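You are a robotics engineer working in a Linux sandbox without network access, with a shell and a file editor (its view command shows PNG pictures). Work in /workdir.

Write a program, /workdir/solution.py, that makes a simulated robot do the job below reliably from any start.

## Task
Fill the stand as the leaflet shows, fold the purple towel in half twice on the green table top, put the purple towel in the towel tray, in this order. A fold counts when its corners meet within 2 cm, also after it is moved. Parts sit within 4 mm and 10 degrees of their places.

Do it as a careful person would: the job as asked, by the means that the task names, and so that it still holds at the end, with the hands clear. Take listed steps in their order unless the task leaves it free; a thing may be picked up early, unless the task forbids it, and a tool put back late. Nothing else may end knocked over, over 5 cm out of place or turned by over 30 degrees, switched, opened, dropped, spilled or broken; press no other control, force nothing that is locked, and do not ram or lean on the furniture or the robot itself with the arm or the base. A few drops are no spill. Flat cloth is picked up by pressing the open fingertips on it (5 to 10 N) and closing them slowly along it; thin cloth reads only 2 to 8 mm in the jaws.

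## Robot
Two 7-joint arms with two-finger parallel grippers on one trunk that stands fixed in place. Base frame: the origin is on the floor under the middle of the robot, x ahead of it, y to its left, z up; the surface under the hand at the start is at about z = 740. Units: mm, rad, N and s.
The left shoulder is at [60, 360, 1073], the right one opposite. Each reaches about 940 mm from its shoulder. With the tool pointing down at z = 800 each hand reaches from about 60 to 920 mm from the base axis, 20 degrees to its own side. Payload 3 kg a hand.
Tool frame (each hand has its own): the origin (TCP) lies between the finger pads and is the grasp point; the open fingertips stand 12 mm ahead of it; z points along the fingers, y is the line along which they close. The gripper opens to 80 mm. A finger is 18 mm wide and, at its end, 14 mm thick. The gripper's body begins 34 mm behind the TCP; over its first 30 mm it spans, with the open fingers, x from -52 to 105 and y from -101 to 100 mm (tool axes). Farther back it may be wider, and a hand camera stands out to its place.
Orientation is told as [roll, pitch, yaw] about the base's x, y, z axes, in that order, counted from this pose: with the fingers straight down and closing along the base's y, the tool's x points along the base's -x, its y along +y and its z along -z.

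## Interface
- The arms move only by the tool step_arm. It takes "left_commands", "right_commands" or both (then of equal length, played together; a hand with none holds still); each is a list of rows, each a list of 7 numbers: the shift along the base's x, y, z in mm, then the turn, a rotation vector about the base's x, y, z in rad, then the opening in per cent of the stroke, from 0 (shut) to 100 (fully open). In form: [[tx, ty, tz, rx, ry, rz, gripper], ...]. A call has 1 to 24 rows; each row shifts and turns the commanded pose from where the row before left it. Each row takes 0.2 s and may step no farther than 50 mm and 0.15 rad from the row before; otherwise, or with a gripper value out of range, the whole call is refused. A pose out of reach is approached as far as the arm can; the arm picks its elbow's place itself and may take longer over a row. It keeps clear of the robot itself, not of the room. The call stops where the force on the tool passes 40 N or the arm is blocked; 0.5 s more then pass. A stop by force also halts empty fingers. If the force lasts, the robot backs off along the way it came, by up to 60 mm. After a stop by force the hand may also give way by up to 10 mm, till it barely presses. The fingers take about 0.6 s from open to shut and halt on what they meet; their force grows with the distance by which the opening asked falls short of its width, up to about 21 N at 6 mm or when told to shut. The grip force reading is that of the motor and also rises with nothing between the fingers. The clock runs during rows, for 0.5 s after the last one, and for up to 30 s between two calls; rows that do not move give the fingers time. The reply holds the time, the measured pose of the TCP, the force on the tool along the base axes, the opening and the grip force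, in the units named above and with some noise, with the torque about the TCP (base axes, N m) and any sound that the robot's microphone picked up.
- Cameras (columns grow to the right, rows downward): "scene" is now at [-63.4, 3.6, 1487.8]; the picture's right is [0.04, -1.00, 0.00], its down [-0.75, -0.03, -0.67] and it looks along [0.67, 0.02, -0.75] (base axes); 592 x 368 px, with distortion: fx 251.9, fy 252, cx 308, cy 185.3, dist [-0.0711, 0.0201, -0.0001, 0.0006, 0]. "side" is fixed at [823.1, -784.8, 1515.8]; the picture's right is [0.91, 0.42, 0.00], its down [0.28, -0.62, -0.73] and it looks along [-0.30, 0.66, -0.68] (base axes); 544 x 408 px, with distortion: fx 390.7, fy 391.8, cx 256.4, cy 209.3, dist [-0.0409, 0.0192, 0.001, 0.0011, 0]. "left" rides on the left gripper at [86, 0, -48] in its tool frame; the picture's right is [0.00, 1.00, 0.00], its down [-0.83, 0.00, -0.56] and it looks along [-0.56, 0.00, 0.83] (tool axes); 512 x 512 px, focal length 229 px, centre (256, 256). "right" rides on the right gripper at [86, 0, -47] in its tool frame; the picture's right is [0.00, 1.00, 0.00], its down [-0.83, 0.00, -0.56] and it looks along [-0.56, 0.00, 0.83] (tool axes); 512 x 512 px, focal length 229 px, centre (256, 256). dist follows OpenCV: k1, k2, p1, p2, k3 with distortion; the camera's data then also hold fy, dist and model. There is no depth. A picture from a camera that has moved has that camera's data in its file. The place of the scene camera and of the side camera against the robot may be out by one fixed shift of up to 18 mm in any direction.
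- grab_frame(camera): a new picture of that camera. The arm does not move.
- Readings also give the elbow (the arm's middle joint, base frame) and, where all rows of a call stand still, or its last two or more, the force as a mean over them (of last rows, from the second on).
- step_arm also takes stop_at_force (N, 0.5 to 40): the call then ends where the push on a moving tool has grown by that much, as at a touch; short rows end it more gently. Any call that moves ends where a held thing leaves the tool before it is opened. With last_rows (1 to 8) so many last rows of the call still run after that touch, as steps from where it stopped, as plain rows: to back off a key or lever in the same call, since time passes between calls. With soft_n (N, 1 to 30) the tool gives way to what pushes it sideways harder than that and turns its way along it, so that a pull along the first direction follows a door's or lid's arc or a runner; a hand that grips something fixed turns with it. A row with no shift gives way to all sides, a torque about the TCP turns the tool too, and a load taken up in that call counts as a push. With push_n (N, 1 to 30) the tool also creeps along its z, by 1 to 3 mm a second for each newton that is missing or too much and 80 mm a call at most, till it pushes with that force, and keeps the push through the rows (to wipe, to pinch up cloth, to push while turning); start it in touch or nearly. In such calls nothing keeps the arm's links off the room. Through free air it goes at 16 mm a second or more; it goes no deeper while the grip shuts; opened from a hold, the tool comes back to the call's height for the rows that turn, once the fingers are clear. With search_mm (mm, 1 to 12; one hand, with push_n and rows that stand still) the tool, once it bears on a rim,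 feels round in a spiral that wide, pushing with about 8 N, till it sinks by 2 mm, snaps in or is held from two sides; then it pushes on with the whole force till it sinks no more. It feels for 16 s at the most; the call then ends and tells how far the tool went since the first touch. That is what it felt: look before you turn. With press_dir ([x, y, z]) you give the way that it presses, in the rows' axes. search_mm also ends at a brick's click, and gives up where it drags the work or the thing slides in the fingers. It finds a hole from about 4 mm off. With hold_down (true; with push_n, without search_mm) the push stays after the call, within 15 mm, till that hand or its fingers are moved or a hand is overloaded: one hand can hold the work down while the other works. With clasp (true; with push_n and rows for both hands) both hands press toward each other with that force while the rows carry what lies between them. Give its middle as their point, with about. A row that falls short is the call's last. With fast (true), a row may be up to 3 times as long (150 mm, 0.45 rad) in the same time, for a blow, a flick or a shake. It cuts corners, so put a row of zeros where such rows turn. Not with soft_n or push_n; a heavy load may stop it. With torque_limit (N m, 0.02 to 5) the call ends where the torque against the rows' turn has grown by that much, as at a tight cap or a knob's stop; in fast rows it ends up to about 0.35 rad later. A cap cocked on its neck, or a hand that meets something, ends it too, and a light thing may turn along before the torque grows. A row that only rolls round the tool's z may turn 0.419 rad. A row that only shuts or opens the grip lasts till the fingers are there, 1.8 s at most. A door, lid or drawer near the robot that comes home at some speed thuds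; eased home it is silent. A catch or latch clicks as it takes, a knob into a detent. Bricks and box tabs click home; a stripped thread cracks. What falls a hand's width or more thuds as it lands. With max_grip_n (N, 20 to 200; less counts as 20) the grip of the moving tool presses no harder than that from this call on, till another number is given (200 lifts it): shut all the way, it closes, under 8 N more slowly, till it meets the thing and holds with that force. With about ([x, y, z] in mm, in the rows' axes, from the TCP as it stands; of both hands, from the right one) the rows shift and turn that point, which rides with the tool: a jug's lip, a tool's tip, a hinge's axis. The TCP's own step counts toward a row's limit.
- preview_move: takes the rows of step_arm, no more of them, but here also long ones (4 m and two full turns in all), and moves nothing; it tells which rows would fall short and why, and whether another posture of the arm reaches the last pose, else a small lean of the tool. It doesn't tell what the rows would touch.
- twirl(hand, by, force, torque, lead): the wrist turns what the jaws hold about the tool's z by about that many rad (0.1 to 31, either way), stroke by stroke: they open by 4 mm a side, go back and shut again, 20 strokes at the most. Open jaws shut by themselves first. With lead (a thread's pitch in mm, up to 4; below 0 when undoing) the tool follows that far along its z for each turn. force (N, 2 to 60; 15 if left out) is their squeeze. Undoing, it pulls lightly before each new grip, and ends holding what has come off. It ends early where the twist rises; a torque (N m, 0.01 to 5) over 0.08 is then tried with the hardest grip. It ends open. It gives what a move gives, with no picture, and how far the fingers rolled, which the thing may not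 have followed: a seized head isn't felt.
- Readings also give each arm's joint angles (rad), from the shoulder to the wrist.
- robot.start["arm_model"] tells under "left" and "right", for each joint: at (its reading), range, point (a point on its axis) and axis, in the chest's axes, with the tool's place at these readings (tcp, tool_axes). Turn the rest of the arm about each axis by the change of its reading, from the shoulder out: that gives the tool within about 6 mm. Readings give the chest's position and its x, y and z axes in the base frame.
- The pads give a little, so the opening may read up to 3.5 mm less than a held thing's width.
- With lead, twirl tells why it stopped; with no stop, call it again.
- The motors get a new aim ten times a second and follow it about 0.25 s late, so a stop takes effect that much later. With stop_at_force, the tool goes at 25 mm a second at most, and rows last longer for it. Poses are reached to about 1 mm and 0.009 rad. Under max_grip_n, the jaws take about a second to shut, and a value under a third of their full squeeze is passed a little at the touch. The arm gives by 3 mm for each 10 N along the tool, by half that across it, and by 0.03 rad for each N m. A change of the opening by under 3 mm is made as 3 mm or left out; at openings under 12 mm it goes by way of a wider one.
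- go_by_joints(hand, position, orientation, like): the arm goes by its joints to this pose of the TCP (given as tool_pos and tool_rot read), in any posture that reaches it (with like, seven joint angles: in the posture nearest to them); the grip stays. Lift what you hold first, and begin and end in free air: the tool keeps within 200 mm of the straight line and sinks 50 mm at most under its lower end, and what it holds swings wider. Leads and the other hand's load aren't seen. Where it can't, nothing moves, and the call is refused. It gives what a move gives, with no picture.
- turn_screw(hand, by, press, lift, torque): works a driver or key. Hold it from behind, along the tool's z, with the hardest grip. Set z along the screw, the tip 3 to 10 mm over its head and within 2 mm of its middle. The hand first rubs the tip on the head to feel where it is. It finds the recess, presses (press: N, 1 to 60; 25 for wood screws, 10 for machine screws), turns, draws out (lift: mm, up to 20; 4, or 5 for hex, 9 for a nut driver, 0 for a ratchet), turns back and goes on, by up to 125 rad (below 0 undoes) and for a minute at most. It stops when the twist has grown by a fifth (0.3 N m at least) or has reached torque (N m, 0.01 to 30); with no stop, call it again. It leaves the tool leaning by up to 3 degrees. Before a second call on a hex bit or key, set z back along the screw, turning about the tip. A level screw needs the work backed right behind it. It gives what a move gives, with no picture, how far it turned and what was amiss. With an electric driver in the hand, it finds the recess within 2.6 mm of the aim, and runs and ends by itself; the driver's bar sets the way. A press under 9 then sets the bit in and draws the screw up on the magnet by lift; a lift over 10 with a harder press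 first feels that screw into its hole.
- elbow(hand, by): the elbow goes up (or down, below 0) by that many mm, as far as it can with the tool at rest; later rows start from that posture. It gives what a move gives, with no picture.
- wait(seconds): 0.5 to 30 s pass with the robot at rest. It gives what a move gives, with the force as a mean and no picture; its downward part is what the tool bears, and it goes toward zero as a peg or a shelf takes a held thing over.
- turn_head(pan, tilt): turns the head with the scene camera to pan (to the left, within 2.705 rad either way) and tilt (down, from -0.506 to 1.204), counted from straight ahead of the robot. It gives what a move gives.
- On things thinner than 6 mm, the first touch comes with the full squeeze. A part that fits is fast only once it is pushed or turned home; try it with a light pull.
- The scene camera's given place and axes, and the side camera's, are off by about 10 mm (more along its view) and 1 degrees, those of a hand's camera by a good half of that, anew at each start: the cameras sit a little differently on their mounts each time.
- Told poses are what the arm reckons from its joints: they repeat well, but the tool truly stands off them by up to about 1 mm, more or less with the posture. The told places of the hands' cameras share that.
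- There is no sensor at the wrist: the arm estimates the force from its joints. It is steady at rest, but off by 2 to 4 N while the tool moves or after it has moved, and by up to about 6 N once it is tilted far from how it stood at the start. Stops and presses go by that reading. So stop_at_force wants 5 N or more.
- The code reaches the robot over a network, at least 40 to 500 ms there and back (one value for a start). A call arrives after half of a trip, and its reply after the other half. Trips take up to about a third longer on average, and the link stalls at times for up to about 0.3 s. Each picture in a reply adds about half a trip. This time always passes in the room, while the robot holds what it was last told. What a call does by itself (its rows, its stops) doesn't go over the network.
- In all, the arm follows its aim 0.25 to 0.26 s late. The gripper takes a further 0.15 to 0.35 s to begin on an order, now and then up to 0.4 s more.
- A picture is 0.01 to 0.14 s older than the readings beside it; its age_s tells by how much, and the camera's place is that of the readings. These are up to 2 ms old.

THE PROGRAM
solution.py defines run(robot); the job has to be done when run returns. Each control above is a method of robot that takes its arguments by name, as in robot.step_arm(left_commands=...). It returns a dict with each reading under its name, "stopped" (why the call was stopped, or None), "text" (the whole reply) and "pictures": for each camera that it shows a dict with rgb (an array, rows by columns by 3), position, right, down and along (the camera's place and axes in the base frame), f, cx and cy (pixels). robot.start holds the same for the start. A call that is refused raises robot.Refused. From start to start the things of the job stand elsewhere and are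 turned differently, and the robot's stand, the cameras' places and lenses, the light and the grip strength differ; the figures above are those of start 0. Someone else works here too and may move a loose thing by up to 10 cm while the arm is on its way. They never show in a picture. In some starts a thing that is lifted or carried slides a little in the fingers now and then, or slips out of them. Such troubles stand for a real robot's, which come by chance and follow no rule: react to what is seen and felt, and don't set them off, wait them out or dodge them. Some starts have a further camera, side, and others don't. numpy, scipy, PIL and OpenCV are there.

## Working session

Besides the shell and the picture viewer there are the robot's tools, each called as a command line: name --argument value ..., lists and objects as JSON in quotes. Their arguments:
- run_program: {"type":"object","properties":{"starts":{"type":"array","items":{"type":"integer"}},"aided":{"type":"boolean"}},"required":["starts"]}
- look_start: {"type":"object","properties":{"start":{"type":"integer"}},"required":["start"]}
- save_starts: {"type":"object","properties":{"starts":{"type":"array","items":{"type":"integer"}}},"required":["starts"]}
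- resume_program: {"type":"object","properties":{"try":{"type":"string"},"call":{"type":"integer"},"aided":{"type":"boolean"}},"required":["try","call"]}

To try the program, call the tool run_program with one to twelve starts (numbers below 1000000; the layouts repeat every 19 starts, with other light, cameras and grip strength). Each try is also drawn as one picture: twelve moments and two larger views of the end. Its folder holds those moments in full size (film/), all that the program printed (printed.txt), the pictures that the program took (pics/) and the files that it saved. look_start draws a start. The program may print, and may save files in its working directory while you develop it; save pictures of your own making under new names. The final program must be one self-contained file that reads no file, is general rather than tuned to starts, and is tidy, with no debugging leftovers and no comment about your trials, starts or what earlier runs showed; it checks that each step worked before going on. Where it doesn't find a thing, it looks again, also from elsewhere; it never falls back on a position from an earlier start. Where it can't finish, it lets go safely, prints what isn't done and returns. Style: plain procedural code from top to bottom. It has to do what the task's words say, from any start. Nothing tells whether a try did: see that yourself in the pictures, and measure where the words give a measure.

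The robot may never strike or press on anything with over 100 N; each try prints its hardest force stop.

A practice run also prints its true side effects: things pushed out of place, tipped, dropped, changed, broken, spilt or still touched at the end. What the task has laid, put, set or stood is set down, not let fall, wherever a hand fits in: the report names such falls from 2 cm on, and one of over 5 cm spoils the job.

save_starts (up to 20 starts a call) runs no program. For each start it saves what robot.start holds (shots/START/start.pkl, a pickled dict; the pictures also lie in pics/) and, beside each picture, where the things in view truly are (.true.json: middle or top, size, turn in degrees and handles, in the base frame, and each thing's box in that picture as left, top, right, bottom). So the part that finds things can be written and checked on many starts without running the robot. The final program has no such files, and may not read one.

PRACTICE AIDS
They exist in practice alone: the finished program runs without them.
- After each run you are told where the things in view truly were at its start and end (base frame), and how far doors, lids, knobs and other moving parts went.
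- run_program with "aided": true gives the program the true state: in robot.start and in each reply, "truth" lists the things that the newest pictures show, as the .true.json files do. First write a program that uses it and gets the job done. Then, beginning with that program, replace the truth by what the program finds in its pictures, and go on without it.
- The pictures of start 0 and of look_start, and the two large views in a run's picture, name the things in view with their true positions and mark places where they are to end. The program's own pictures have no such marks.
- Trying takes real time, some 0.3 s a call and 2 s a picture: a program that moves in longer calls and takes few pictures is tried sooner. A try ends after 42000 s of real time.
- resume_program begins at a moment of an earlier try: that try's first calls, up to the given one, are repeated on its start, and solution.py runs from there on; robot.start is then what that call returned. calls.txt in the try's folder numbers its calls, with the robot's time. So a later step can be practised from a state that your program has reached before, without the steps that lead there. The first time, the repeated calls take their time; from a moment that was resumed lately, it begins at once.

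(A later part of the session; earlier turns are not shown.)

```bash
cd /workdir && sed -n '476,506p;684,715p' runs/051_start212/log.txt | cut -c1-250; echo; awk '/> carry_to_tray/{c++} c==1' runs/051_start223/log.txt | sed -n 1,45p | cut -c1-230
```

```text
[179] 347/2111  pic 43 left
[180] 347/2112  pic 44 right
[180] 347/2113     TOWEL [[554, 243, 751], [546, 246, 743], [544, -205, 743], [552, -213, 746]] open 0.52 top 762.0
[180] 347/2113     seen 62716 [([414, -206], 1.6, 0.5), ([550, -210], 1.8, 0.4), ([552, 241], 1.7, 0.5), ([420, 241], 1.7, 0.6)]
[180] 347/2113     rect [493.86  15.97  -0.01] [138.03 454.72] 13.2
[180] 347/2113  = folds_shown 1 0.0s
[180] 347/2113  > fold_crosswise   
[181] 351/2120    . 12  r [360.8, -538.8, 1090.2] [0.01 0.   0.  ] F[0.6, 1.3, -0.4] g80.1 
[181] 351/2120    > pinch  {left:[499.57 224.05 758.    -0.01   0.    -0.12]} 50.00 [-0.01 -1.  ]
[182] 354/2128      . 10  l [499.1, 224.2, 783.3] [-0.01 -0.   -0.12] F[0.7, -0.5, 0.4] g50.1 
[183] 356/2139      . 7 {'stop_at_force': 7, 'max_grip_n': 200} l [499.6, 224.2, 758.3] [-0.01  0.01 -0.12] F[0.6, 1.7, 3.0] g50.1 
[184] 357/2156      . 5 {'push_n': 8} l [499.5, 224.2, 756.7] [-0.01  0.   -0.12] F[-0.7, 1.6, 9.0] g50.1 
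[185] 360/2195      . 13 {'push_n': 8} l [500.5, 201.3, 757.6] [-0.01  0.   -0.13] F[-1.1, 3.3, 8.9] g11.5 
[186] 361/2204      . 1  l [500.4, 201.2, 757.6] [-0.01  0.   -0.13] F[-0.7, 2.7, 8.5] g11.5 
[186] 361/2204    < pinch None
[187] 366/2265    . 24  l [499.2, -34.7, 908.9] [-0.01  0.    0.28] F[-1.4, -0.9, -1.2] g9.0  NOTE left hand out of reach, approached as far as the arm can: row 18 (row 18: joint 1 at its end (1 is at the shoulder); short by 15.0 mm and 0.087 rad)
[187] 366/2265  < fold_crosswise True
[187] 366/2265  > give_up_hold 
[188] 367/2284    . 5  l [498.8, -34.9, 880.2] [-0.01  0.    0.  ] F[-0.4, 0.5, 1.8] g8.7 
[189] 373/2355    . 24 {'stop_at_force': 7} l [499.7, -35.0, 772.8] [-0.02 -0.   -0.  ] F[-0.3, 2.6, 7.0] g9.0 
[189] 373/2355    > release  (left)
[190] 376/2402      . 4  l [500.2, -34.3, 775.6] [-0.02 -0.   -0.01] F[0.4, 0.8, 1.9] g49.8 
[191] 378/2422      . 6  l [499.2, -34.1, 869.8] [-0.02 -0.   -0.  ] F[1.0, 0.3, -2.1] g50.1 
[191] 378/2422    < release None
[191] 378/2422  < give_up_hold None
[192] 381/2429  . 10  l [544.7, 67.7, 1109.8] [0.   0.3  0.01] F[2.2, -0.5, 0.2] g80.1 r [543.7, -271.3, 1109.1] [-0.   0.3  0. ] F[-1.3, -0.3, -0.4] g80.1 
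[193] 381/2430  pic 45 left
[194] 381/2432  pic 46 right
[194] 381/2432     TOWEL [[555, -26, 776], [534, -20, 765], [543, -218, 743], [551, -226, 746]] open 0.3 top 799.0
[194] 381/2432     seen 36100 [([413, -217], 1.6, 0.5), ([548, -223], 1.7, 0.4), ([568, 25], 1.9, 0.7), ([430, 30], 1.8, 0.3)]
[194] 381/2432     rect [492.05 -94.48  -0.07] [140.03 257.3 ] 6.5
[282] 641/5114  pic 56 left
[283] 641/5115  pic 57 right
[283] 641/5115     TOWEL [[550, 243, 750], [546, 250, 743], [547, -204, 743], [554, -210, 747]] open 0.51 top 761.0
[283] 641/5115     seen 62412 [([414, -204], 1.6, 0.5), ([550, -210], 1.7, 0.3), ([547, 243], 1.8, 0.5), ([419, 243], 1.6, 0.5)]
[283] 641/5115     rect [492.94  17.46  -0.01] [137.17 454.42] 14.9
[283] 641/5115  = folds_shown 1 0.0s
[283] 641/5115  > fold_crosswise   
[284] 645/5123    . 12  r [359.9, -539.6, 1089.4] [0. 0. 0.] F[0.9, 1.7, -2.1] g80.1 
[284] 645/5123    > pinch  {left:[496.03 224.95 758.     0.     0.    -0.12]} 50.00 [ 0. -1.]
[285] 647/5129      . 10  l [496.0, 225.1, 783.0] [-0.    0.   -0.12] F[0.1, 0.3, 0.8] g49.8 
[286] 649/5138      . 7 {'stop_at_force': 7, 'max_grip_n': 200} l [496.0, 224.8, 758.7] [ 0.01  0.   -0.12] F[0.1, 0.5, 4.0] g49.6 
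[287] 651/5150      . 5 {'push_n': 8} l [496.2, 224.5, 757.9] [ 0.01  0.   -0.12] F[-1.8, 1.5, 7.7] g49.6 
[288] 654/5187      . 13 {'push_n': 8} l [496.9, 202.2, 758.0] [ 0.01  0.   -0.12] F[-1.3, 1.7, 8.9] g8.1 
[289] 655/5197      . 1  l [496.7, 202.0, 758.0] [ 0.01 -0.   -0.12] F[-0.8, 2.0, 8.9] g8.1 
[289] 655/5197    < pinch None
[290] 659/5255    . 24  l [498.2, -33.6, 908.9] [-0.01  0.    0.28] F[-0.2, 0.4, 0.0] g6.4  NOTE left hand out of reach, approached as far as the arm can: row 18 (row 18: joint 1 at its end (1 is at the shoulder); short by 13.0 mm and 0.07 rad)
[290] 659/5255  < fold_crosswise True
[290] 659/5255  > give_up_hold 
[291] 661/5273    . 5  l [497.8, -34.7, 880.2] [-0.01  0.    0.  ] F[0.8, -0.2, 1.0] g6.2 
[292] 666/5326    . 24 {'stop_at_force': 7} l [498.6, -33.1, 780.0] [-0.  0. -0.] F[-0.4, 1.5, 7.1] g6.4 STOP stopped in row 23 (left hand): the force on the tool changed by as much as was asked; the commanded pose now lies on the row's line, as far 
[292] 666/5326    > release  (left)
[293] 668/5352      . 4  l [499.1, -33.3, 780.2] [-0.  0. -0.] F[-1.0, -0.8, 2.5] g50.4 
[294] 670/5362      . 6  l [497.7, -33.7, 873.6] [-0.  0. -0.] F[0.2, -0.2, 0.4] g50.4 
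[294] 670/5362    < release None
[294] 670/5362  < give_up_hold None
[295] 673/5368  . 10  l [545.0, 70.0, 1110.0] [-0.01  0.3   0.  ] F[-1.4, 0.3, 1.0] g80.1 r [544.5, -269.1, 1110.1] [0.  0.3 0. ] F[-2.0, -0.9, -1.9] g80.1 
[296] 673/5370  pic 58 left
[297] 673/5372  pic 59 right
[297] 673/5372     TOWEL [[557, -28, 767], [542, -15, 766], [544, -216, 743], [551, -222, 747]] open 0.29 top 803.0
[297] 673/5372     seen 34628 [([412, -212], 1.7, 0.4), ([547, -220], 1.8, 0.2), ([565, 13], 2.0, 0.7), ([433, 24], 1.9, 0.7)]
[297] 673/5372     rect [490.23 -96.73  -0.07] [140.   246.28] 9.6
[297] 673/5372  = folds_shown 0 0.0s

[297] 577/4367  > carry_to_tray   
[298] 577/4368    > pinch  {right:[507.74 192.99 764.     0.05   0.    -0.2 ]} 70.00 [ 0.05 -1.  ]
[299] 582/4381      . 24  r [506.5, 194.5, 874.2] [ 0.06  0.   -0.2 ] F[0.5, 4.3, -0.3] g69.8 
[300] 584/4384      . 3  r [507.2, 193.9, 788.4] [ 0.05  0.   -0.2 ] F[-1.2, 2.1, -0.2] g69.8 
[301] 586/4400      . 7 {'stop_at_force': 7, 'max_grip_n': 200} r [507.6, 193.0, 764.1] [ 0.05  0.   -0.21] F[1.3, 3.9, -0.6] g69.8 
[302] 587/4421      . 5 {'push_n': 8} r [507.7, 192.6, 761.1] [ 0.06  0.   -0.2 ] F[-2.2, -0.6, 7.8] g69.1 
[303] 592/4498      . 19 {'push_n': 8} r [511.0, 160.2, 763.4] [ 0.05 -0.   -0.2 ] F[0.7, 5.1, 8.5] g13.0 
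[304] 593/4512      . 1  r [511.0, 160.2, 763.4] [ 0.05 -0.   -0.2 ] F[0.7, 5.1, 8.6] g13.0 
[304] 593/4512    < pinch None
[305] 598/4614    . 24  r [600.0, -226.7, 977.0] [ 1.06  0.   -0.01] F[0.3, 1.6, -2.1] g11.2 
[306] 601/4659    . 8  r [647.1, -386.3, 977.1] [1.62 0.01 0.  ] F[-0.6, 2.5, -2.9] g10.8 
[307] 601/4663    pic 66 right
[307] 601/4663    = find ([ 509.33 -414.13   -1.56] 0.68) 0.0s
[307] 601/4663    = find ([0. 0. 0.] 0.00) 0.0s
[307] 601/4663    > lay_layers   {right:<(5, 6)>} 60 0
[308] 603/4697      . 5  r [649.7, -384.3, 963.5] [ 1.63 -0.    0.29] F[0.7, 3.0, -1.7] g10.8 
[309] 607/4770      . 16  r [451.9, -394.1, 791.6] [ 1.62  0.   -0.28] F[-0.2, 1.9, -1.5] g10.4 
[309] 607/4770      > release  {right:<(5, 6)>} [-1.   -0.05] 60 0
[310] 608/4797        . 4  r [426.6, -395.2, 791.6] [ 1.62  0.   -0.29] F[-1.9, 1.5, -1.7] g68.4 
[311] 611/4836        . 5  r [426.5, -395.5, 875.1] [ 1.62  0.   -0.29] F[-2.3, 2.0, -1.6] g68.4 
[311] 611/4836      < release None
[311] 611/4836    < lay_layers True
[311] 611/4836  < carry_to_tray True
[311] 611/4836  > give_up_hold 
[311] 611/4836  < give_up_hold None
[312] 616/4846  . 18  l [516.3, -161.5, 1110.6] [ 0.   0.3 -0. ] F[0.5, 2.7, 0.1] g79.9 r [570.1, -560.2, 1109.6] [ 0.   0.3 -0. ] F[0.6, 0.1, -3.4] g79.9 
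[313] 616/4847  pic 67 left
[314] 616/4849  pic 68 right
[314] 616/4849     TOWEL [[573, -311, 756], [384, -375, 747], [384, -362, 750], [396, -356, 758]] open 0.26 top 776.0
[314] 616/4849     seen 31156 [([408, -481], 1.6, 1.0), ([622, -466], 1.8, 0.3), ([613, -342], 2.2, 3.0), ([569, -313], 2.0, 2.6), ([387, -364], 1.9, 0.7)]
[314] 616/4849     rect [ 508.23 -408.53   -1.44] [134.32 227.41] 20.6
[314] 616/4849  = find ([648.56 369.6   -2.98] 0.69) 0.1s
[314] 616/4849  = folds_shown 0 0.0s
[314] 616/4849  > spread_towel  
[315] 618/4853    . 1  l [513.1, -165.4, 1110.2] [ 0.   0.3 -0. ] F[-0.2, 2.8, 2.4] g79.9 r [571.0, -574.5, 1110.5] [ 0.   0.3 -0. ] F[0.0, 1.9, -1.3] g79.9 
[316] 618/4854    pic 69 left
[317] 618/4856    pic 70 right
[317] 618/4856       TOWEL [[573, -311, 756], [384, -375, 747], [384, -362, 750], [396, -356, 758]] open 0.26 top 776.0
[317] 618/4856       seen 30556 [([405, -483], 1.6, 0.3), ([628, -460], 1.8, 0.3), ([617, -343], 2.3, 3.1), ([576, -316], 2.0, 2.4), ([385, -365], 1.8, 0.6)]
[317] 618/4856       rect [ 509.64 -409.53   -1.44] [127.15 234.16] 20.9
[317] 618/4856    = find ([627.93 335.54   1.9 ] 0.65) 0.1s
[317] 618/4856    = plan_edges () 0.0s
[317] 618/4856    > lay_by_diagonal   
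[317] 618/4856      = choose_mat [491.   0.   0.] 0.2s
[317] 618/4856      > take_corner   ({tip=[ 384.65 -365.15] angle=1.77 legs=([ 0.21 -0.98] [0.99 0.15]) inward=[ 0.81 -0.59] flaw=0.56} {tip=[ 405.42 -482.96] angle=1.63 legs=([0.99 0.15] [-0.17  0.99]) inward=[0.6 0.8] flaw=0.27}
```

```bash
cd /workdir && wc -l src/*.py && cat build.sh && cat src/p5_fold.py
```

```text
  100 src/dev.py
   37 src/exp.py
  232 src/p1_move.py
  363 src/p2_see.py
  483 src/p3_stand.py
  438 src/p4_spread.py
  290 src/p5_fold.py
   24 src/p9_run.py
   14 src/state.py
 1981 total
#!/bin/sh
cd /workdir; cat src/p[0-9]*.py "$@" > solution.py; python3 -c "import ast;ast.parse(open('solution.py').read())" && python3 -c "import solution" && wc -l solution.py


# ---------------------------------------------------------------- folding the towel

SKEW = 0.22
HEM_GAP = 50.0
PACKET_GAP = 70.0
PACKET_OFFSET = 24.0


def folds_shown(towel):
    """How often the towel lies folded in half with its layers even; 0 for any other shape."""
    for folds, size in ((1, STRIP), (2, PACKET)):
        if np.abs(towel.size - size).max() < 9.5 and raggedness(towel) < 19:
            return folds
    return 0


def loose_sides(scene, towel):
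    """The ways from the folded towel's middle to its open long side and to the end where its hems meet."""
    axes = heading(towel.place[2] + np.array([0, np.pi / 2])).T
    return axes * np.sign(axes @ scene.loose_corner)[:, None]


def layered_way(end, forward, hang, drag, roll, last_roll):
    """A way that lays hanging layers down; the hand's roll toward the rear sets how they are staggered."""
    way = drape_way(end, forward, hang, drag)
    way[:, 5] = roll_toward(end, -forward) * np.array([roll] * 4 + [last_roll])
    way[0, 2] += 8
    return way


def way_forward(ways):
    way = next(iter(ways.values()))
    return unit(way[-1, :2] - way[0, :2])


def lay_fits(ways, points, gap):
    """Whether the hands keep clear of the points along their ways and as they open at the end."""
    opened = {hand: shifted(way[-1], (gap / 2 - 4) * way_forward(ways)) for hand, way in ways.items()}
    return hands_fit(opened, points, 3, gap + 8) and ways_fit(ways, points, 5, 20)


def choose_lay(bot, scene, options, gap):
    """The first pair of picks and ways that the hands can follow clear of other things, or None."""
    points = obstacles(scene)
    for picks, ways in options:
        lifts = {hand: np.linspace(at_level(picks[hand], way[0, 2]), way[0], 4) for hand, way in ways.items()}
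        if lay_fits(ways, points, gap) and all(clearance(pose, 20, points) > 5 for hand in ways for pose in lifts[hand]):
            park(bot, set(HANDS) - set(ways))
            if can_follow(bot, {hand: [picks[hand], lifts[hand][0], *way] for hand, way in ways.items()}):
                return picks, ways
    return None


def lay_layers(bot, scene, ways, gap, draw_back):
    """Lift what the hands hold until it hangs free, lay it down along the ways and let go; tells whether they did."""
    lifts = {hand: [at_level(tool_pose(bot, hand), way[0, 2] + 10), way[0]] for hand, way in ways.items()}
    if not (set(ways) <= set(holding(bot)) and move(bot, lifts, step=25)):
        return False
    scene.towel = np.array([at_height((way[2, :2] + way[-1, :2]) / 2, TABLE) for way in ways.values()])
    upright = {hand: np.r_[way[-1, :5], 0] for hand, way in ways.items()}
    laid = move(bot, {hand: way[1:] for hand, way in ways.items()}, step=20) or move(bot, upright, step=20)
    if laid:
        release(bot, ways, way_forward(ways), gap, draw_back)
    return laid


def strip_ways(mat, lead, span, roll):
    """Ways that lay the towel, hanging from its middle line, on the mat with that line forward (lead 1) or backward."""
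    return {hand: layered_way(end, lead * heading(mat[2]), 128, 55, roll, roll)
            for hand, end in edge_poses(mat, 53 * lead, span, TABLE + 40).items()}


def flip_way(own_end, other_end, open_side):
    """The pose to pinch one end of the strip, and then the way over to its other end."""
    along, half = unit(other_end - own_end), np.linalg.norm(other_end - own_end) / 2
    middle, yaw = (own_end + other_end) / 2 + 12 * open_side, near_angle(bearing(along) - np.pi / 2, 0.0, np.pi)
    way = [pose_at(middle - (half + 5 - HEM_GAP / 2) * along, TABLE + 18, yaw)]
    ahead = roll_toward(way[0], along)
    way[0][5] = 0.12 * ahead
    for angle in np.radians([12, 30, 60, 90, 120, 145, 162, 174]):
        radius = (half + 5 - HEM_GAP) * (1 - 0.1 * np.sin(angle) ** 2 - 0.05 * abs(np.sin(2 * angle)))
        height = 10 + radius * np.sin(angle)
        roll = np.clip(np.pi / 2 - angle, *np.array([-1, 1]) * min(0.5, height / 75))
        spot = middle - radius * np.cos(angle) * along + (4.5 * along + 4 * open_side) * angle / np.pi
        tips = pose_at(spot, TABLE + height, yaw, 0.0, roll * ahead)
        way.append(tips - np.r_[12 * tool_axes(tips)[:, 2], 0, 0, 0])
    return np.array(way)


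def flip_fits(hand, way, points, room):
    opened = shifted(way[-1], 26 * way_forward({hand: way}))
    return hands_fit({hand: opened}, points, room, 68) and ways_fit({hand: way[:-1]}, points, room, HEM_GAP)


def packet_poses(hems, open_side, hem_side, points):
    """Poses of the right hand across the folded towel's hems, with the outer finger on the table beyond them."""
    spot, yaw = hems + PACKET_OFFSET * open_side - (PACKET_GAP / 2 - 5) * hem_side, bearing(hem_side) - np.pi / 2
    poses = [pose_at(spot, TABLE + 24, wrist_yaw("right", spot, yaw + turn), 0.0, roll)
             for turn, roll in ((0.0, -0.2), (np.pi, 0.2))]
    return [pose for pose in sorted(poses, key=lambda pose: abs(pose[3])) if hands_fit({"right": pose}, points, 4, PACKET_GAP)]


def flipping_hand(mat, points):
    """The hand that can fold a strip that lies about on the mat, so that it can be taken up then; or None."""
    for hand in HANDS[::-1]:
        along = -SIDE[hand] * heading(mat[2] + np.pi / 2)
        if all(flip_fits(hand, flip_way(mat[:2] - half * along, mat[:2] + half * along, side), points, 6)
               and packet_poses(mat[:2] + (half + 4) * along, side, along, points)
               for half in (STRIP[1] / 2 + 14, STRIP[1] / 2) for side in np.outer([-1.5, 1.5], heading(mat[2]))):
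            return hand
    return None


def fold_lengthwise(bot, scene, towel):
    """Lift the towel by the middles of its short hems, so that its halves hang side by side, and lay it down.

    The hands pinch askew. That shifts the upper half toward the end that will stay on the table, and so makes up
    for its shorter way round the inside of the second bend.
    """
    hems = hem_poses(scene, towel)
    span = np.linalg.norm(hems["left"][:2] - hems["right"][:2]) + 2
    mat = choose_mat(scene, *STRIP, STRIP[1], lambda mat, points: (
        lay_fits(strip_ways(mat, -1, span, 0.45), points, PINCH_GAP) and flipping_hand(mat, points)))
    scene.flipper = flipping_hand(mat, obstacles(scene))
    skew = np.array([0, 0, 0, SIDE[scene.flipper] * SKEW, 0, 0])
    options = (({hand: hems[hand] - lead * skew for hand in HANDS}, strip_ways(mat, lead, span, roll))
               for roll in (0.45, 0.2) for lead in (-1, 1))
    plan = choose_lay(bot, scene, options, PINCH_GAP)
    if plan:
        pinch(bot, plan[0], FOLD_GAP)
        lay_layers(bot, scene, plan[1], PINCH_GAP, 25)
        scene.loose_corner = -way_forward(plan[1])
    return bool(plan)


def fold_crosswise(bot, scene, strip):
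    """Pinch up one end of the strip and lay it over onto the other."""
    hand, open_side = scene.flipper, loose_sides(scene, strip)[0]
    own_end, other_end = rectangle_corners(strip).mean(axis=1)[::-SIDE[hand]]
    way, along = flip_way(own_end, other_end, open_side), unit(other_end - own_end)
    if not flip_fits(hand, way, obstacles(scene), 1):
        return False
    park(bot, [OTHER[hand]])
    pinch(bot, {hand: way[0]}, HEM_GAP, along)
    if holding(bot) and move(bot, {hand: way[1:-1]}, step=22) and move(bot, {hand: way[-1]}, step=12):
        release(bot, [hand], along, 60, draw_back=0)
    scene.loose_corner, scene.towel = open_side + along, at_height([other_end - 110 * along], TABLE)
    return True


# ---------------------------------------------------------------- putting the towel in the tray

def tray_options(scene, picks, open_side, hem_side):
    """Picks, and ways that lay the towel along the tray, hems forward; cramped ways come last."""
    along = heading(near_angle(scene.tray.place[2] + np.pi / 2, 0.0, np.pi))
    for most_shift, last_roll, pick, forward in product((1, 45), (0.3, 0.15, -0.1), picks, (along, -along)):
        turn = bearing(forward) - bearing(hem_side)
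        spot = scene.tray.place[:2] + 58 * forward + PACKET_OFFSET * turned(open_side, turn)
        end = pose_at(spot, TRAY_FLOOR + 48, wrist_yaw("right", spot, pick[3] + turn))
        way = layered_way(end, forward, 191, 35, -0.3, last_roll)
        way[0, :2] += 12 * forward
        shift = within_reach("right", way[0]) - way[0]
        if np.linalg.norm(shift) < most_shift:
            way[:2] += shift
            yield {"right": pick}, {"right": way}


def carry_to_tray(bot, scene, packet):
    """Take all four layers at the hems, look whether the tray is still in its place and lay them in it."""
    sides = open_side, hem_side = loose_sides(scene, packet)
    picks = packet_poses(packet.place[:2] + packet.size[1] / 2 * hem_side, *sides, obstacles(scene))
    plan = choose_lay(bot, scene, tray_options(scene, picks, *sides), 60)
    if not plan:
        return False
    pinch(bot, plan[0], PACKET_GAP, -hem_side)
    if finger_gap(bot, "right") < 9.5:
        release(bot, ["right"], hem_side, PACKET_GAP - 8, draw_back=0)
        return True
    now, start = tool_pose(bot, "right"), plan[1]["right"][0]
    hanging = pose_at(now[:2] - 95 * hem_side, start[2] + 20, now[3])
    over_tray = pose_at(start[:2], hanging[2], start[3])
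    if move(bot, {"right": [raised(now, 47), hanging, over_tray]}, step=24):
        planned_for = scene.tray.place
        follow_furnishings(scene, [look(bot, "right")])
        if scene.tray.place is not planned_for:
            plan = choose_lay(bot, scene, tray_options(scene, [over_tray], *turned(sides, start[3] - now[3])), 60)
        if plan and lay_layers(bot, scene, plan[1], 60, 0):
            scene.loose_corner = turned(scene.loose_corner, plan[1]["right"][0, 3] - now[3])
    return True


def lies_in_tray(scene, towel):
    return inside(towel.outline, scene.tray.place, 110, 150).all()


# ---------------------------------------------------------------- checking the folded towel

def top_tip(view, corner, sides, z):
    """Where the top layer ends, counted from the corner along both sides: there the purple first gets duller."""
    purple = np.log(np.maximum(view.rgb @ (0.5, -1.0, 0.5), 2))
    steps, tip = np.arange(-34, 12, 0.5), np.full(2, -14.0)
    for axis in (1, 0, 1, 0):
        spots = lattice(steps, tip[1 - axis] - np.arange(5, 15))[:, ::1 - 2 * axis]
        profile = sample(view, purple, at_height(corner + spots @ sides, z)).reshape(len(steps), -1).mean(axis=1)
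        drop = np.nan_to_num(profile[:-4] - profile[4:])
        tip[axis] = steps[np.argmax((drop[:-1] > 0.08) & (drop[:-1] >= drop[1:])) + 2]
    return tip


def outer_tips(view, corner, sides, z):
    """The tips that stand out farthest toward the open side, between the sides and toward the hems."""
    spots = spots_round((0, 0), 28, 0.5)
    cloth = sample(view, view.tone[..., :2].min(axis=2), at_height(corner + spots @ sides, z)) > 0.2
    return spots[np.argmax(spots @ heading(np.radians([25, 45, 65])) + 100 * cloth[:, None], axis=0)]


def low_poses(corner, sides, floor):
    """Poses of the right hand whose camera looks at the corner from low down beside the open side."""
    poses = []
    for back, turn in product((40, 80, 130), (0.0, 0.55, -0.55)):
        eye = at_height(corner + (112, -back) @ sides, floor + 58)
        yaw = wrist_yaw("right", eye, bearing(corner - eye[:2]) + turn)
        poses.append(camera_over(eye, pose_at(eye, 0, yaw, -0.55), 0))
    return poses


def bottom_tip(view, corner, sides, z):
    """Where the outline of the open side first steps inward, counted from the corner: there the lowest layer ends."""
    steps = np.arange(-34, 28, 0.5)
    cloth = sample(view, view.tone[..., :2].min(axis=2), at_height(corner + lattice(steps, steps) @ sides, z)) > 0.2
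    edge = np.where(cloth.reshape(len(steps), -1), steps[:, None], steps[0]).max(axis=0)
    first = np.argmax(edge[:-5] - edge[5:] > 2.5)
    return np.array([edge[first], steps[first + 4]])


def felt_height(bot, scene, spot, yaw):
    """The height at which the shut fingers of the right hand bear on the spot; not a number if they don't get there."""
    poses = [pose_at(spot, TABLE + 22, wrist_yaw("right", spot, yaw + turn)) for turn in (0.0, np.pi)]
    poses = [pose for pose in poses if hands_fit({"right": pose}, obstacles(scene), 2, 0.0)]
    if not (poses and travel(bot, {"right": raised(poses[0], 30)}, level=TABLE + 70, opening=0.0)):
        return np.nan
    move(bot, {"right": poses[0]}, step=5, stop_at_force=7)
    set_fingers(bot, ["right"], [0] * 5, push_n=8)
    pressed = tool_pose(bot, "right")
    move(bot, {"right": at_level(pressed, TABLE + 70)}, step=25)
    return pressed[2]


def corners_meet(bot, scene, packet):
    """Feel whether the hidden corner lies flat under the others, and look how far apart these are."""
    sides = loose_sides(scene, packet)
    corner, inward = packet.place[:2] + (packet.size / 2 - 4) @ sides, -heading(np.pi / 3) @ sides
    park(bot, ["left"])
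    at_middle, at_corner = (felt_height(bot, scene, corner + depth * inward, bearing(inward)) for depth in (110, 19))
    if abs(at_middle - at_corner - 1.1) > 1.7:
        return False
    outward = unit(sides.sum(axis=0))
    floor, yaws = TRAY_FLOOR if lies_in_tray(scene, packet) else TABLE, bearing(-outward) + VIEW_TURNS
    aslant = look_down(bot, scene, "right", at_height(corner + 66 * outward, floor + 25), yaws[:5])
    above = look_down(bot, scene, "right", at_height(corner, floor + 25), yaws)
    tips = outer_tips(above, corner, sides, floor + 10) if above else np.zeros((3, 2))
    if aslant:
        tips = np.vstack([tips, top_tip(aslant, corner, sides, floor + 25)])
    return pdist(tips).max() < 18.5


def fold_and_stow(bot, scene):
    """Take the next step with the towel and look at it, until it lies folded twice in the tray.

    A towel whose corners don't meet is spread and folded anew, as long as there is time for that.
    """
    folds = 0
    while bot.reply["t"] < TIME_LIMIT:
        towel = towel if folds else spread_towel(bot, scene)
        tried = (fold_lengthwise, fold_crosswise, carry_to_tray)[folds](bot, scene, towel)
        give_up_hold(bot)
        towel = see_towel(bot, scene, TABLE + (7, 12, 16)[folds])
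        folds = min(folds_shown(towel), folds + 1) if tried else 0
        neat = folds < 2 or corners_meet(bot, scene, towel)
        if not neat and bot.reply["t"] < TIME_LIMIT - 600:
            folds = 0
        elif folds == 2 and lies_in_tray(scene, towel):
            if not neat:
                raise Unfinished("the towel lies in the tray, but its corners are too far apart")
            return
    raise Unfinished("the towel does not lie folded in the tray")
```

```bash
cd /workdir && cat src/p1_move.py && cat src/p9_run.py
```

```text
"""Fill the guest stand, fold the purple towel twice and lay it in the towel tray.

Lengths are in mm and angles in rad, in the robot's base frame. A tool pose is
[x, y, z, yaw, pitch, roll]; the place of a thing on the table is [x, y, yaw].
"""
from itertools import permutations, product
from types import SimpleNamespace

import cv2
import numpy as np
from scipy.ndimage import binary_dilation, binary_fill_holes, gaussian_filter1d, map_coordinates, minimum_filter1d
from scipy.optimize import least_squares
from scipy.spatial.distance import pdist
from scipy.spatial.transform import Rotation

TABLE = 740.0
HANDS = ("left", "right")
SIDE = {"left": 1, "right": -1}
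OTHER = {"left": "right", "right": "left"}
TOOL_DOWN = np.diag([-1.0, 1.0, -1.0])
CAMERA_IN_TOOL = np.array([86.0, 0.0, -48.0])
STROKE = 80.0
TRAVEL = TABLE + 135
TIME_LIMIT = 2200.0


class Unfinished(Exception):
    """A step could not be done."""


# ---------------------------------------------------------------- geometry

def unit(vector):
    return vector / max(np.linalg.norm(vector), 1e-9)


def heading(angle):
    return np.array([np.cos(angle), np.sin(angle)])


def bearing(vector):
    return float(np.arctan2(vector[1], vector[0]))


def near_angle(angle, reference, period=2 * np.pi):
    """The angle, shifted by whole periods to lie nearest to the reference."""
    return reference + (angle - reference + period / 2) % period - period / 2


def turned(points, yaw):
    """Points (2-D or 3-D) turned about the vertical."""
    points = np.array(points, float)
    cos, sin = np.cos(yaw), np.sin(yaw)
    points[..., :2] = points[..., :2] @ np.array([[cos, sin], [-sin, cos]])
    return points


def placed(points, place):
    """Points of a thing's own frame, in the base frame when it stands at the place."""
    points = turned(points, place[2])
    points[..., :2] += place[:2]
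    return points


def at_height(points, z):
    points = np.asarray(points, float)
    return np.concatenate([points, np.full(points.shape[:-1] + (1,), z)], axis=-1)


def lattice(*axes):
    return np.stack(np.meshgrid(*axes, indexing="ij"), axis=-1).reshape(-1, len(axes)).astype(float)


def pose_at(xy, z, yaw, pitch=0.0, roll=0.0):
    return np.array([xy[0], xy[1], z, yaw, pitch, roll], float)


def raised(pose, by):
    return pose + np.array([0, 0, by, 0, 0, 0])


def shifted(pose, by):
    return pose + np.r_[by, 0, 0, 0, 0]


def at_level(pose, z):
    return raised(pose, z - pose[2])


def tool_axes(pose):
    return Rotation.from_euler("xyz", pose[[5, 4, 3]]).as_matrix() @ TOOL_DOWN


# ---------------------------------------------------------------- the arms

def shoulder(hand):
    return np.array([60.0, 360.0 * SIDE[hand], 1073.0])


def middle_yaw(hand, xy):
    """The tool's yaw with the last joint in the middle of its range."""
    return bearing(xy[:2] - shoulder(hand)[:2]) - SIDE[hand] * np.pi / 4


def wrist_yaw(hand, xy, yaw):
    return near_angle(yaw, middle_yaw(hand, xy))


def reach_margin(hand, pose):
    """How far the wrist is from being stretched out or folded up; below 0 is out of reach."""
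    along = tool_axes(pose)[:, 2]
    back = shoulder(hand) - (pose[:3] - 207 * along)
    distance = np.hypot(back @ along, np.linalg.norm(back - (back @ along) * along) - 88)
    return min(712 - distance, distance - 215)


def tool_pose(bot, hand):
    roll, pitch, yaw = bot.reply[hand + "_tool_rot"]
    last_joint = bot.reply[hand + "_joint angles"][6]
    position = np.array(bot.reply[hand + "_tool_pos"], float)
    expected = middle_yaw(hand, position) + SIDE[hand] * (last_joint + np.pi / 4)
    return np.r_[position, near_angle(yaw, expected), pitch, roll]


def finger_gap(bot, hand):
    return bot.reply[hand + "_finger_gap"]


def rows_along(start, poses, openings):
    """The rows of step_arm that lead from the start through the poses."""
    rows = []
    for pose, opening in zip(poses, openings):
        turn = Rotation.from_matrix(tool_axes(pose) @ tool_axes(start).T).as_rotvec()
        rows.append([float(v) for v in (*(pose[:3] - start[:3]), *turn, 100 * opening / STROKE)])
        start = pose
    return rows


def send(bot, rows, **options):
    """Play each hand's rows; tells whether all of them ran."""
    count = len(next(iter(rows.values())))
    for hand in rows:
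        bot.opening[hand] = rows[hand][-1][6] * STROKE / 100
    for first in range(0, count, 24):
        commands = {hand + "_commands": rows[hand][first:first + 24] for hand in rows}
        bot.reply = bot.robot.step_arm(**commands, **options)
        if bot.reply["stopped"] or "out of reach" in bot.reply["text"]:
            return False
    return True


def move(bot, ways, step=45.0, opening=None, **options):
    """Lead each hand in `ways` through its pose or poses, starting and ending gently."""
    ways = {hand: np.vstack([tool_pose(bot, hand), way]) for hand, way in ways.items()}
    legs = np.max([np.maximum(np.linalg.norm(np.diff(way[:, :3], axis=0), axis=1) / step,
                              np.linalg.norm(np.diff(way[:, 3:], axis=0), axis=1) / 0.125)
                   for way in ways.values()], axis=0)
    marks = np.r_[0, np.cumsum(legs + 1e-6)]
    if marks[-1] > 2.1:
        speeds = np.r_[0.35, 0.7, np.ones(int(np.ceil(marks[-1] - 2.1))), 0.7, 0.35]
    else:
        speeds = np.ones(int(np.ceil(marks[-1])))
    times = np.cumsum(speeds) / speeds.sum() * marks[-1]
    rows = {}
    for hand, way in ways.items():
        poses = np.array([np.interp(times, marks, column) for column in way.T]).T
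        gap = bot.opening[hand] if opening is None else opening
        rows[hand] = rows_along(way[0], poses, [gap] * len(poses))
    return send(bot, rows, **options)


def set_fingers(bot, hands, openings, shift=(0.0, 0.0), **options):
    """Give the fingers these openings row by row, while the hands shift by so much in each."""
    rows = [[*map(float, shift), 0.0, 0.0, 0.0, 0.0, 100 * float(opening) / STROKE] for opening in openings]
    return send(bot, {hand: rows for hand in hands}, **options)


def arrived(bot, hand, pose, within=4.0):
    now = tool_pose(bot, hand)
    return np.linalg.norm(now[:3] - pose[:3]) < within and np.abs(now[3:] - pose[3:]).max() < 0.05


def can_follow(bot, ways):
    """Asks the robot whether the hands can go through their poses from where they are."""
    commands = {}
    for hand, way in ways.items():
        way = np.vstack([tool_pose(bot, hand), way])
        poses = [a + (b - a) * share for a, b in zip(way, way[1:]) for share in (0.34, 0.67, 1.0)]
        commands[hand + "_commands"] = rows_along(way[0], poses, [bot.opening[hand]] * len(poses))
    try:
        return "fall short" not in bot.robot.preview_move(**commands)["text"]
    except bot.robot.Refused:
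        return False


def rest_pose(hand):
    return pose_at((360, 540 * SIDE[hand]), 1090, 0.0)


def unwind_wrist(bot, hand):
    """If the wrist has turned over, draw the empty hand back into free air and bring it into its first posture."""
    if bot.reply[hand + "_joint angles"][5] < -0.3 or abs(bot.reply[hand + "_joint angles"][4]) > 2.5:
        now = tool_pose(bot, hand)
        move(bot, {hand: np.r_[min(now[0], 400), now[1], max(now[2], TABLE + 190), now[3:]]})
        bot.reply = bot.robot.go_by_joints(hand=hand, position=rest_pose(hand)[:3].tolist(), orientation=[0.0] * 3,
                                           like=list(bot.robot.start[hand + "_joint angles"]))


def travel(bot, goals, level=TRAVEL, opening=None):
    """Take empty hands up, across and down to their goals; a hand in the other's way goes first."""
    for hand in goals if len(goals) == 2 else ():
        if SIDE[hand] * (tool_pose(bot, hand)[1] - goals[OTHER[hand]][1]) < 200:
            travel(bot, {hand: at_level(goals[hand], max(goals[hand][2], level))}, level, opening)
    ways = {}
    for hand, goal in goals.items():
        now = tool_pose(bot, hand)
        ways[hand] = [at_level(now, max(now[2], level)), at_level(goal, max(goal[2], level)), goal]
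    move(bot, ways, opening=opening)
    for hand, goal in goals.items():
        if not arrived(bot, hand, goal):
            unwind_wrist(bot, hand)
            move(bot, {hand: ways[hand][1:]})
    return all(arrived(bot, hand, goal) for hand, goal in goals.items())


def park(bot, hands):
    """Take empty hands out of the way."""
    goals = {hand: rest_pose(hand) for hand in hands if not arrived(bot, hand, rest_pose(hand))}
    if goals:
        travel(bot, goals)


# ---------------------------------------------------------------- the job

def begin(robot):
    bot = SimpleNamespace(robot=robot, reply=robot.start, opening={hand: STROKE for hand in HANDS},
                          table_tone={}, mount_error={hand: np.zeros(6) for hand in HANDS})
    scene = SimpleNamespace(table=None, stand=STAND, tray=TRAY, leaflet=LEAFLET, parts=leaflet_parts(),
                            used_spots=np.zeros((0, 2)), towel=np.zeros((0, 3)), loose_corner=np.zeros(2), flipper=None)
    for part in scene.parts:
        part.place, part.stance, part.seated, part.lift = None, part.stances[0], False, 0.0
    return bot, scene


def run(robot):
    bot, scene = begin(robot)
    steps = [(look_round, "finding the things"), (fill_stand, "filling the stand"),
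             (fold_and_stow, "folding the towel and putting it in the tray"), (fill_stand, "a last look at the stand")]
    try:
        while steps:
            steps[0][0](bot, scene)
            steps.pop(0)
    except (Unfinished, robot.Refused) as trouble:
        print(f"Stopped: {trouble}. Not done: {'; '.join(name for _, name in steps)}.")
        give_up_hold(bot)
    park(bot, HANDS)
```

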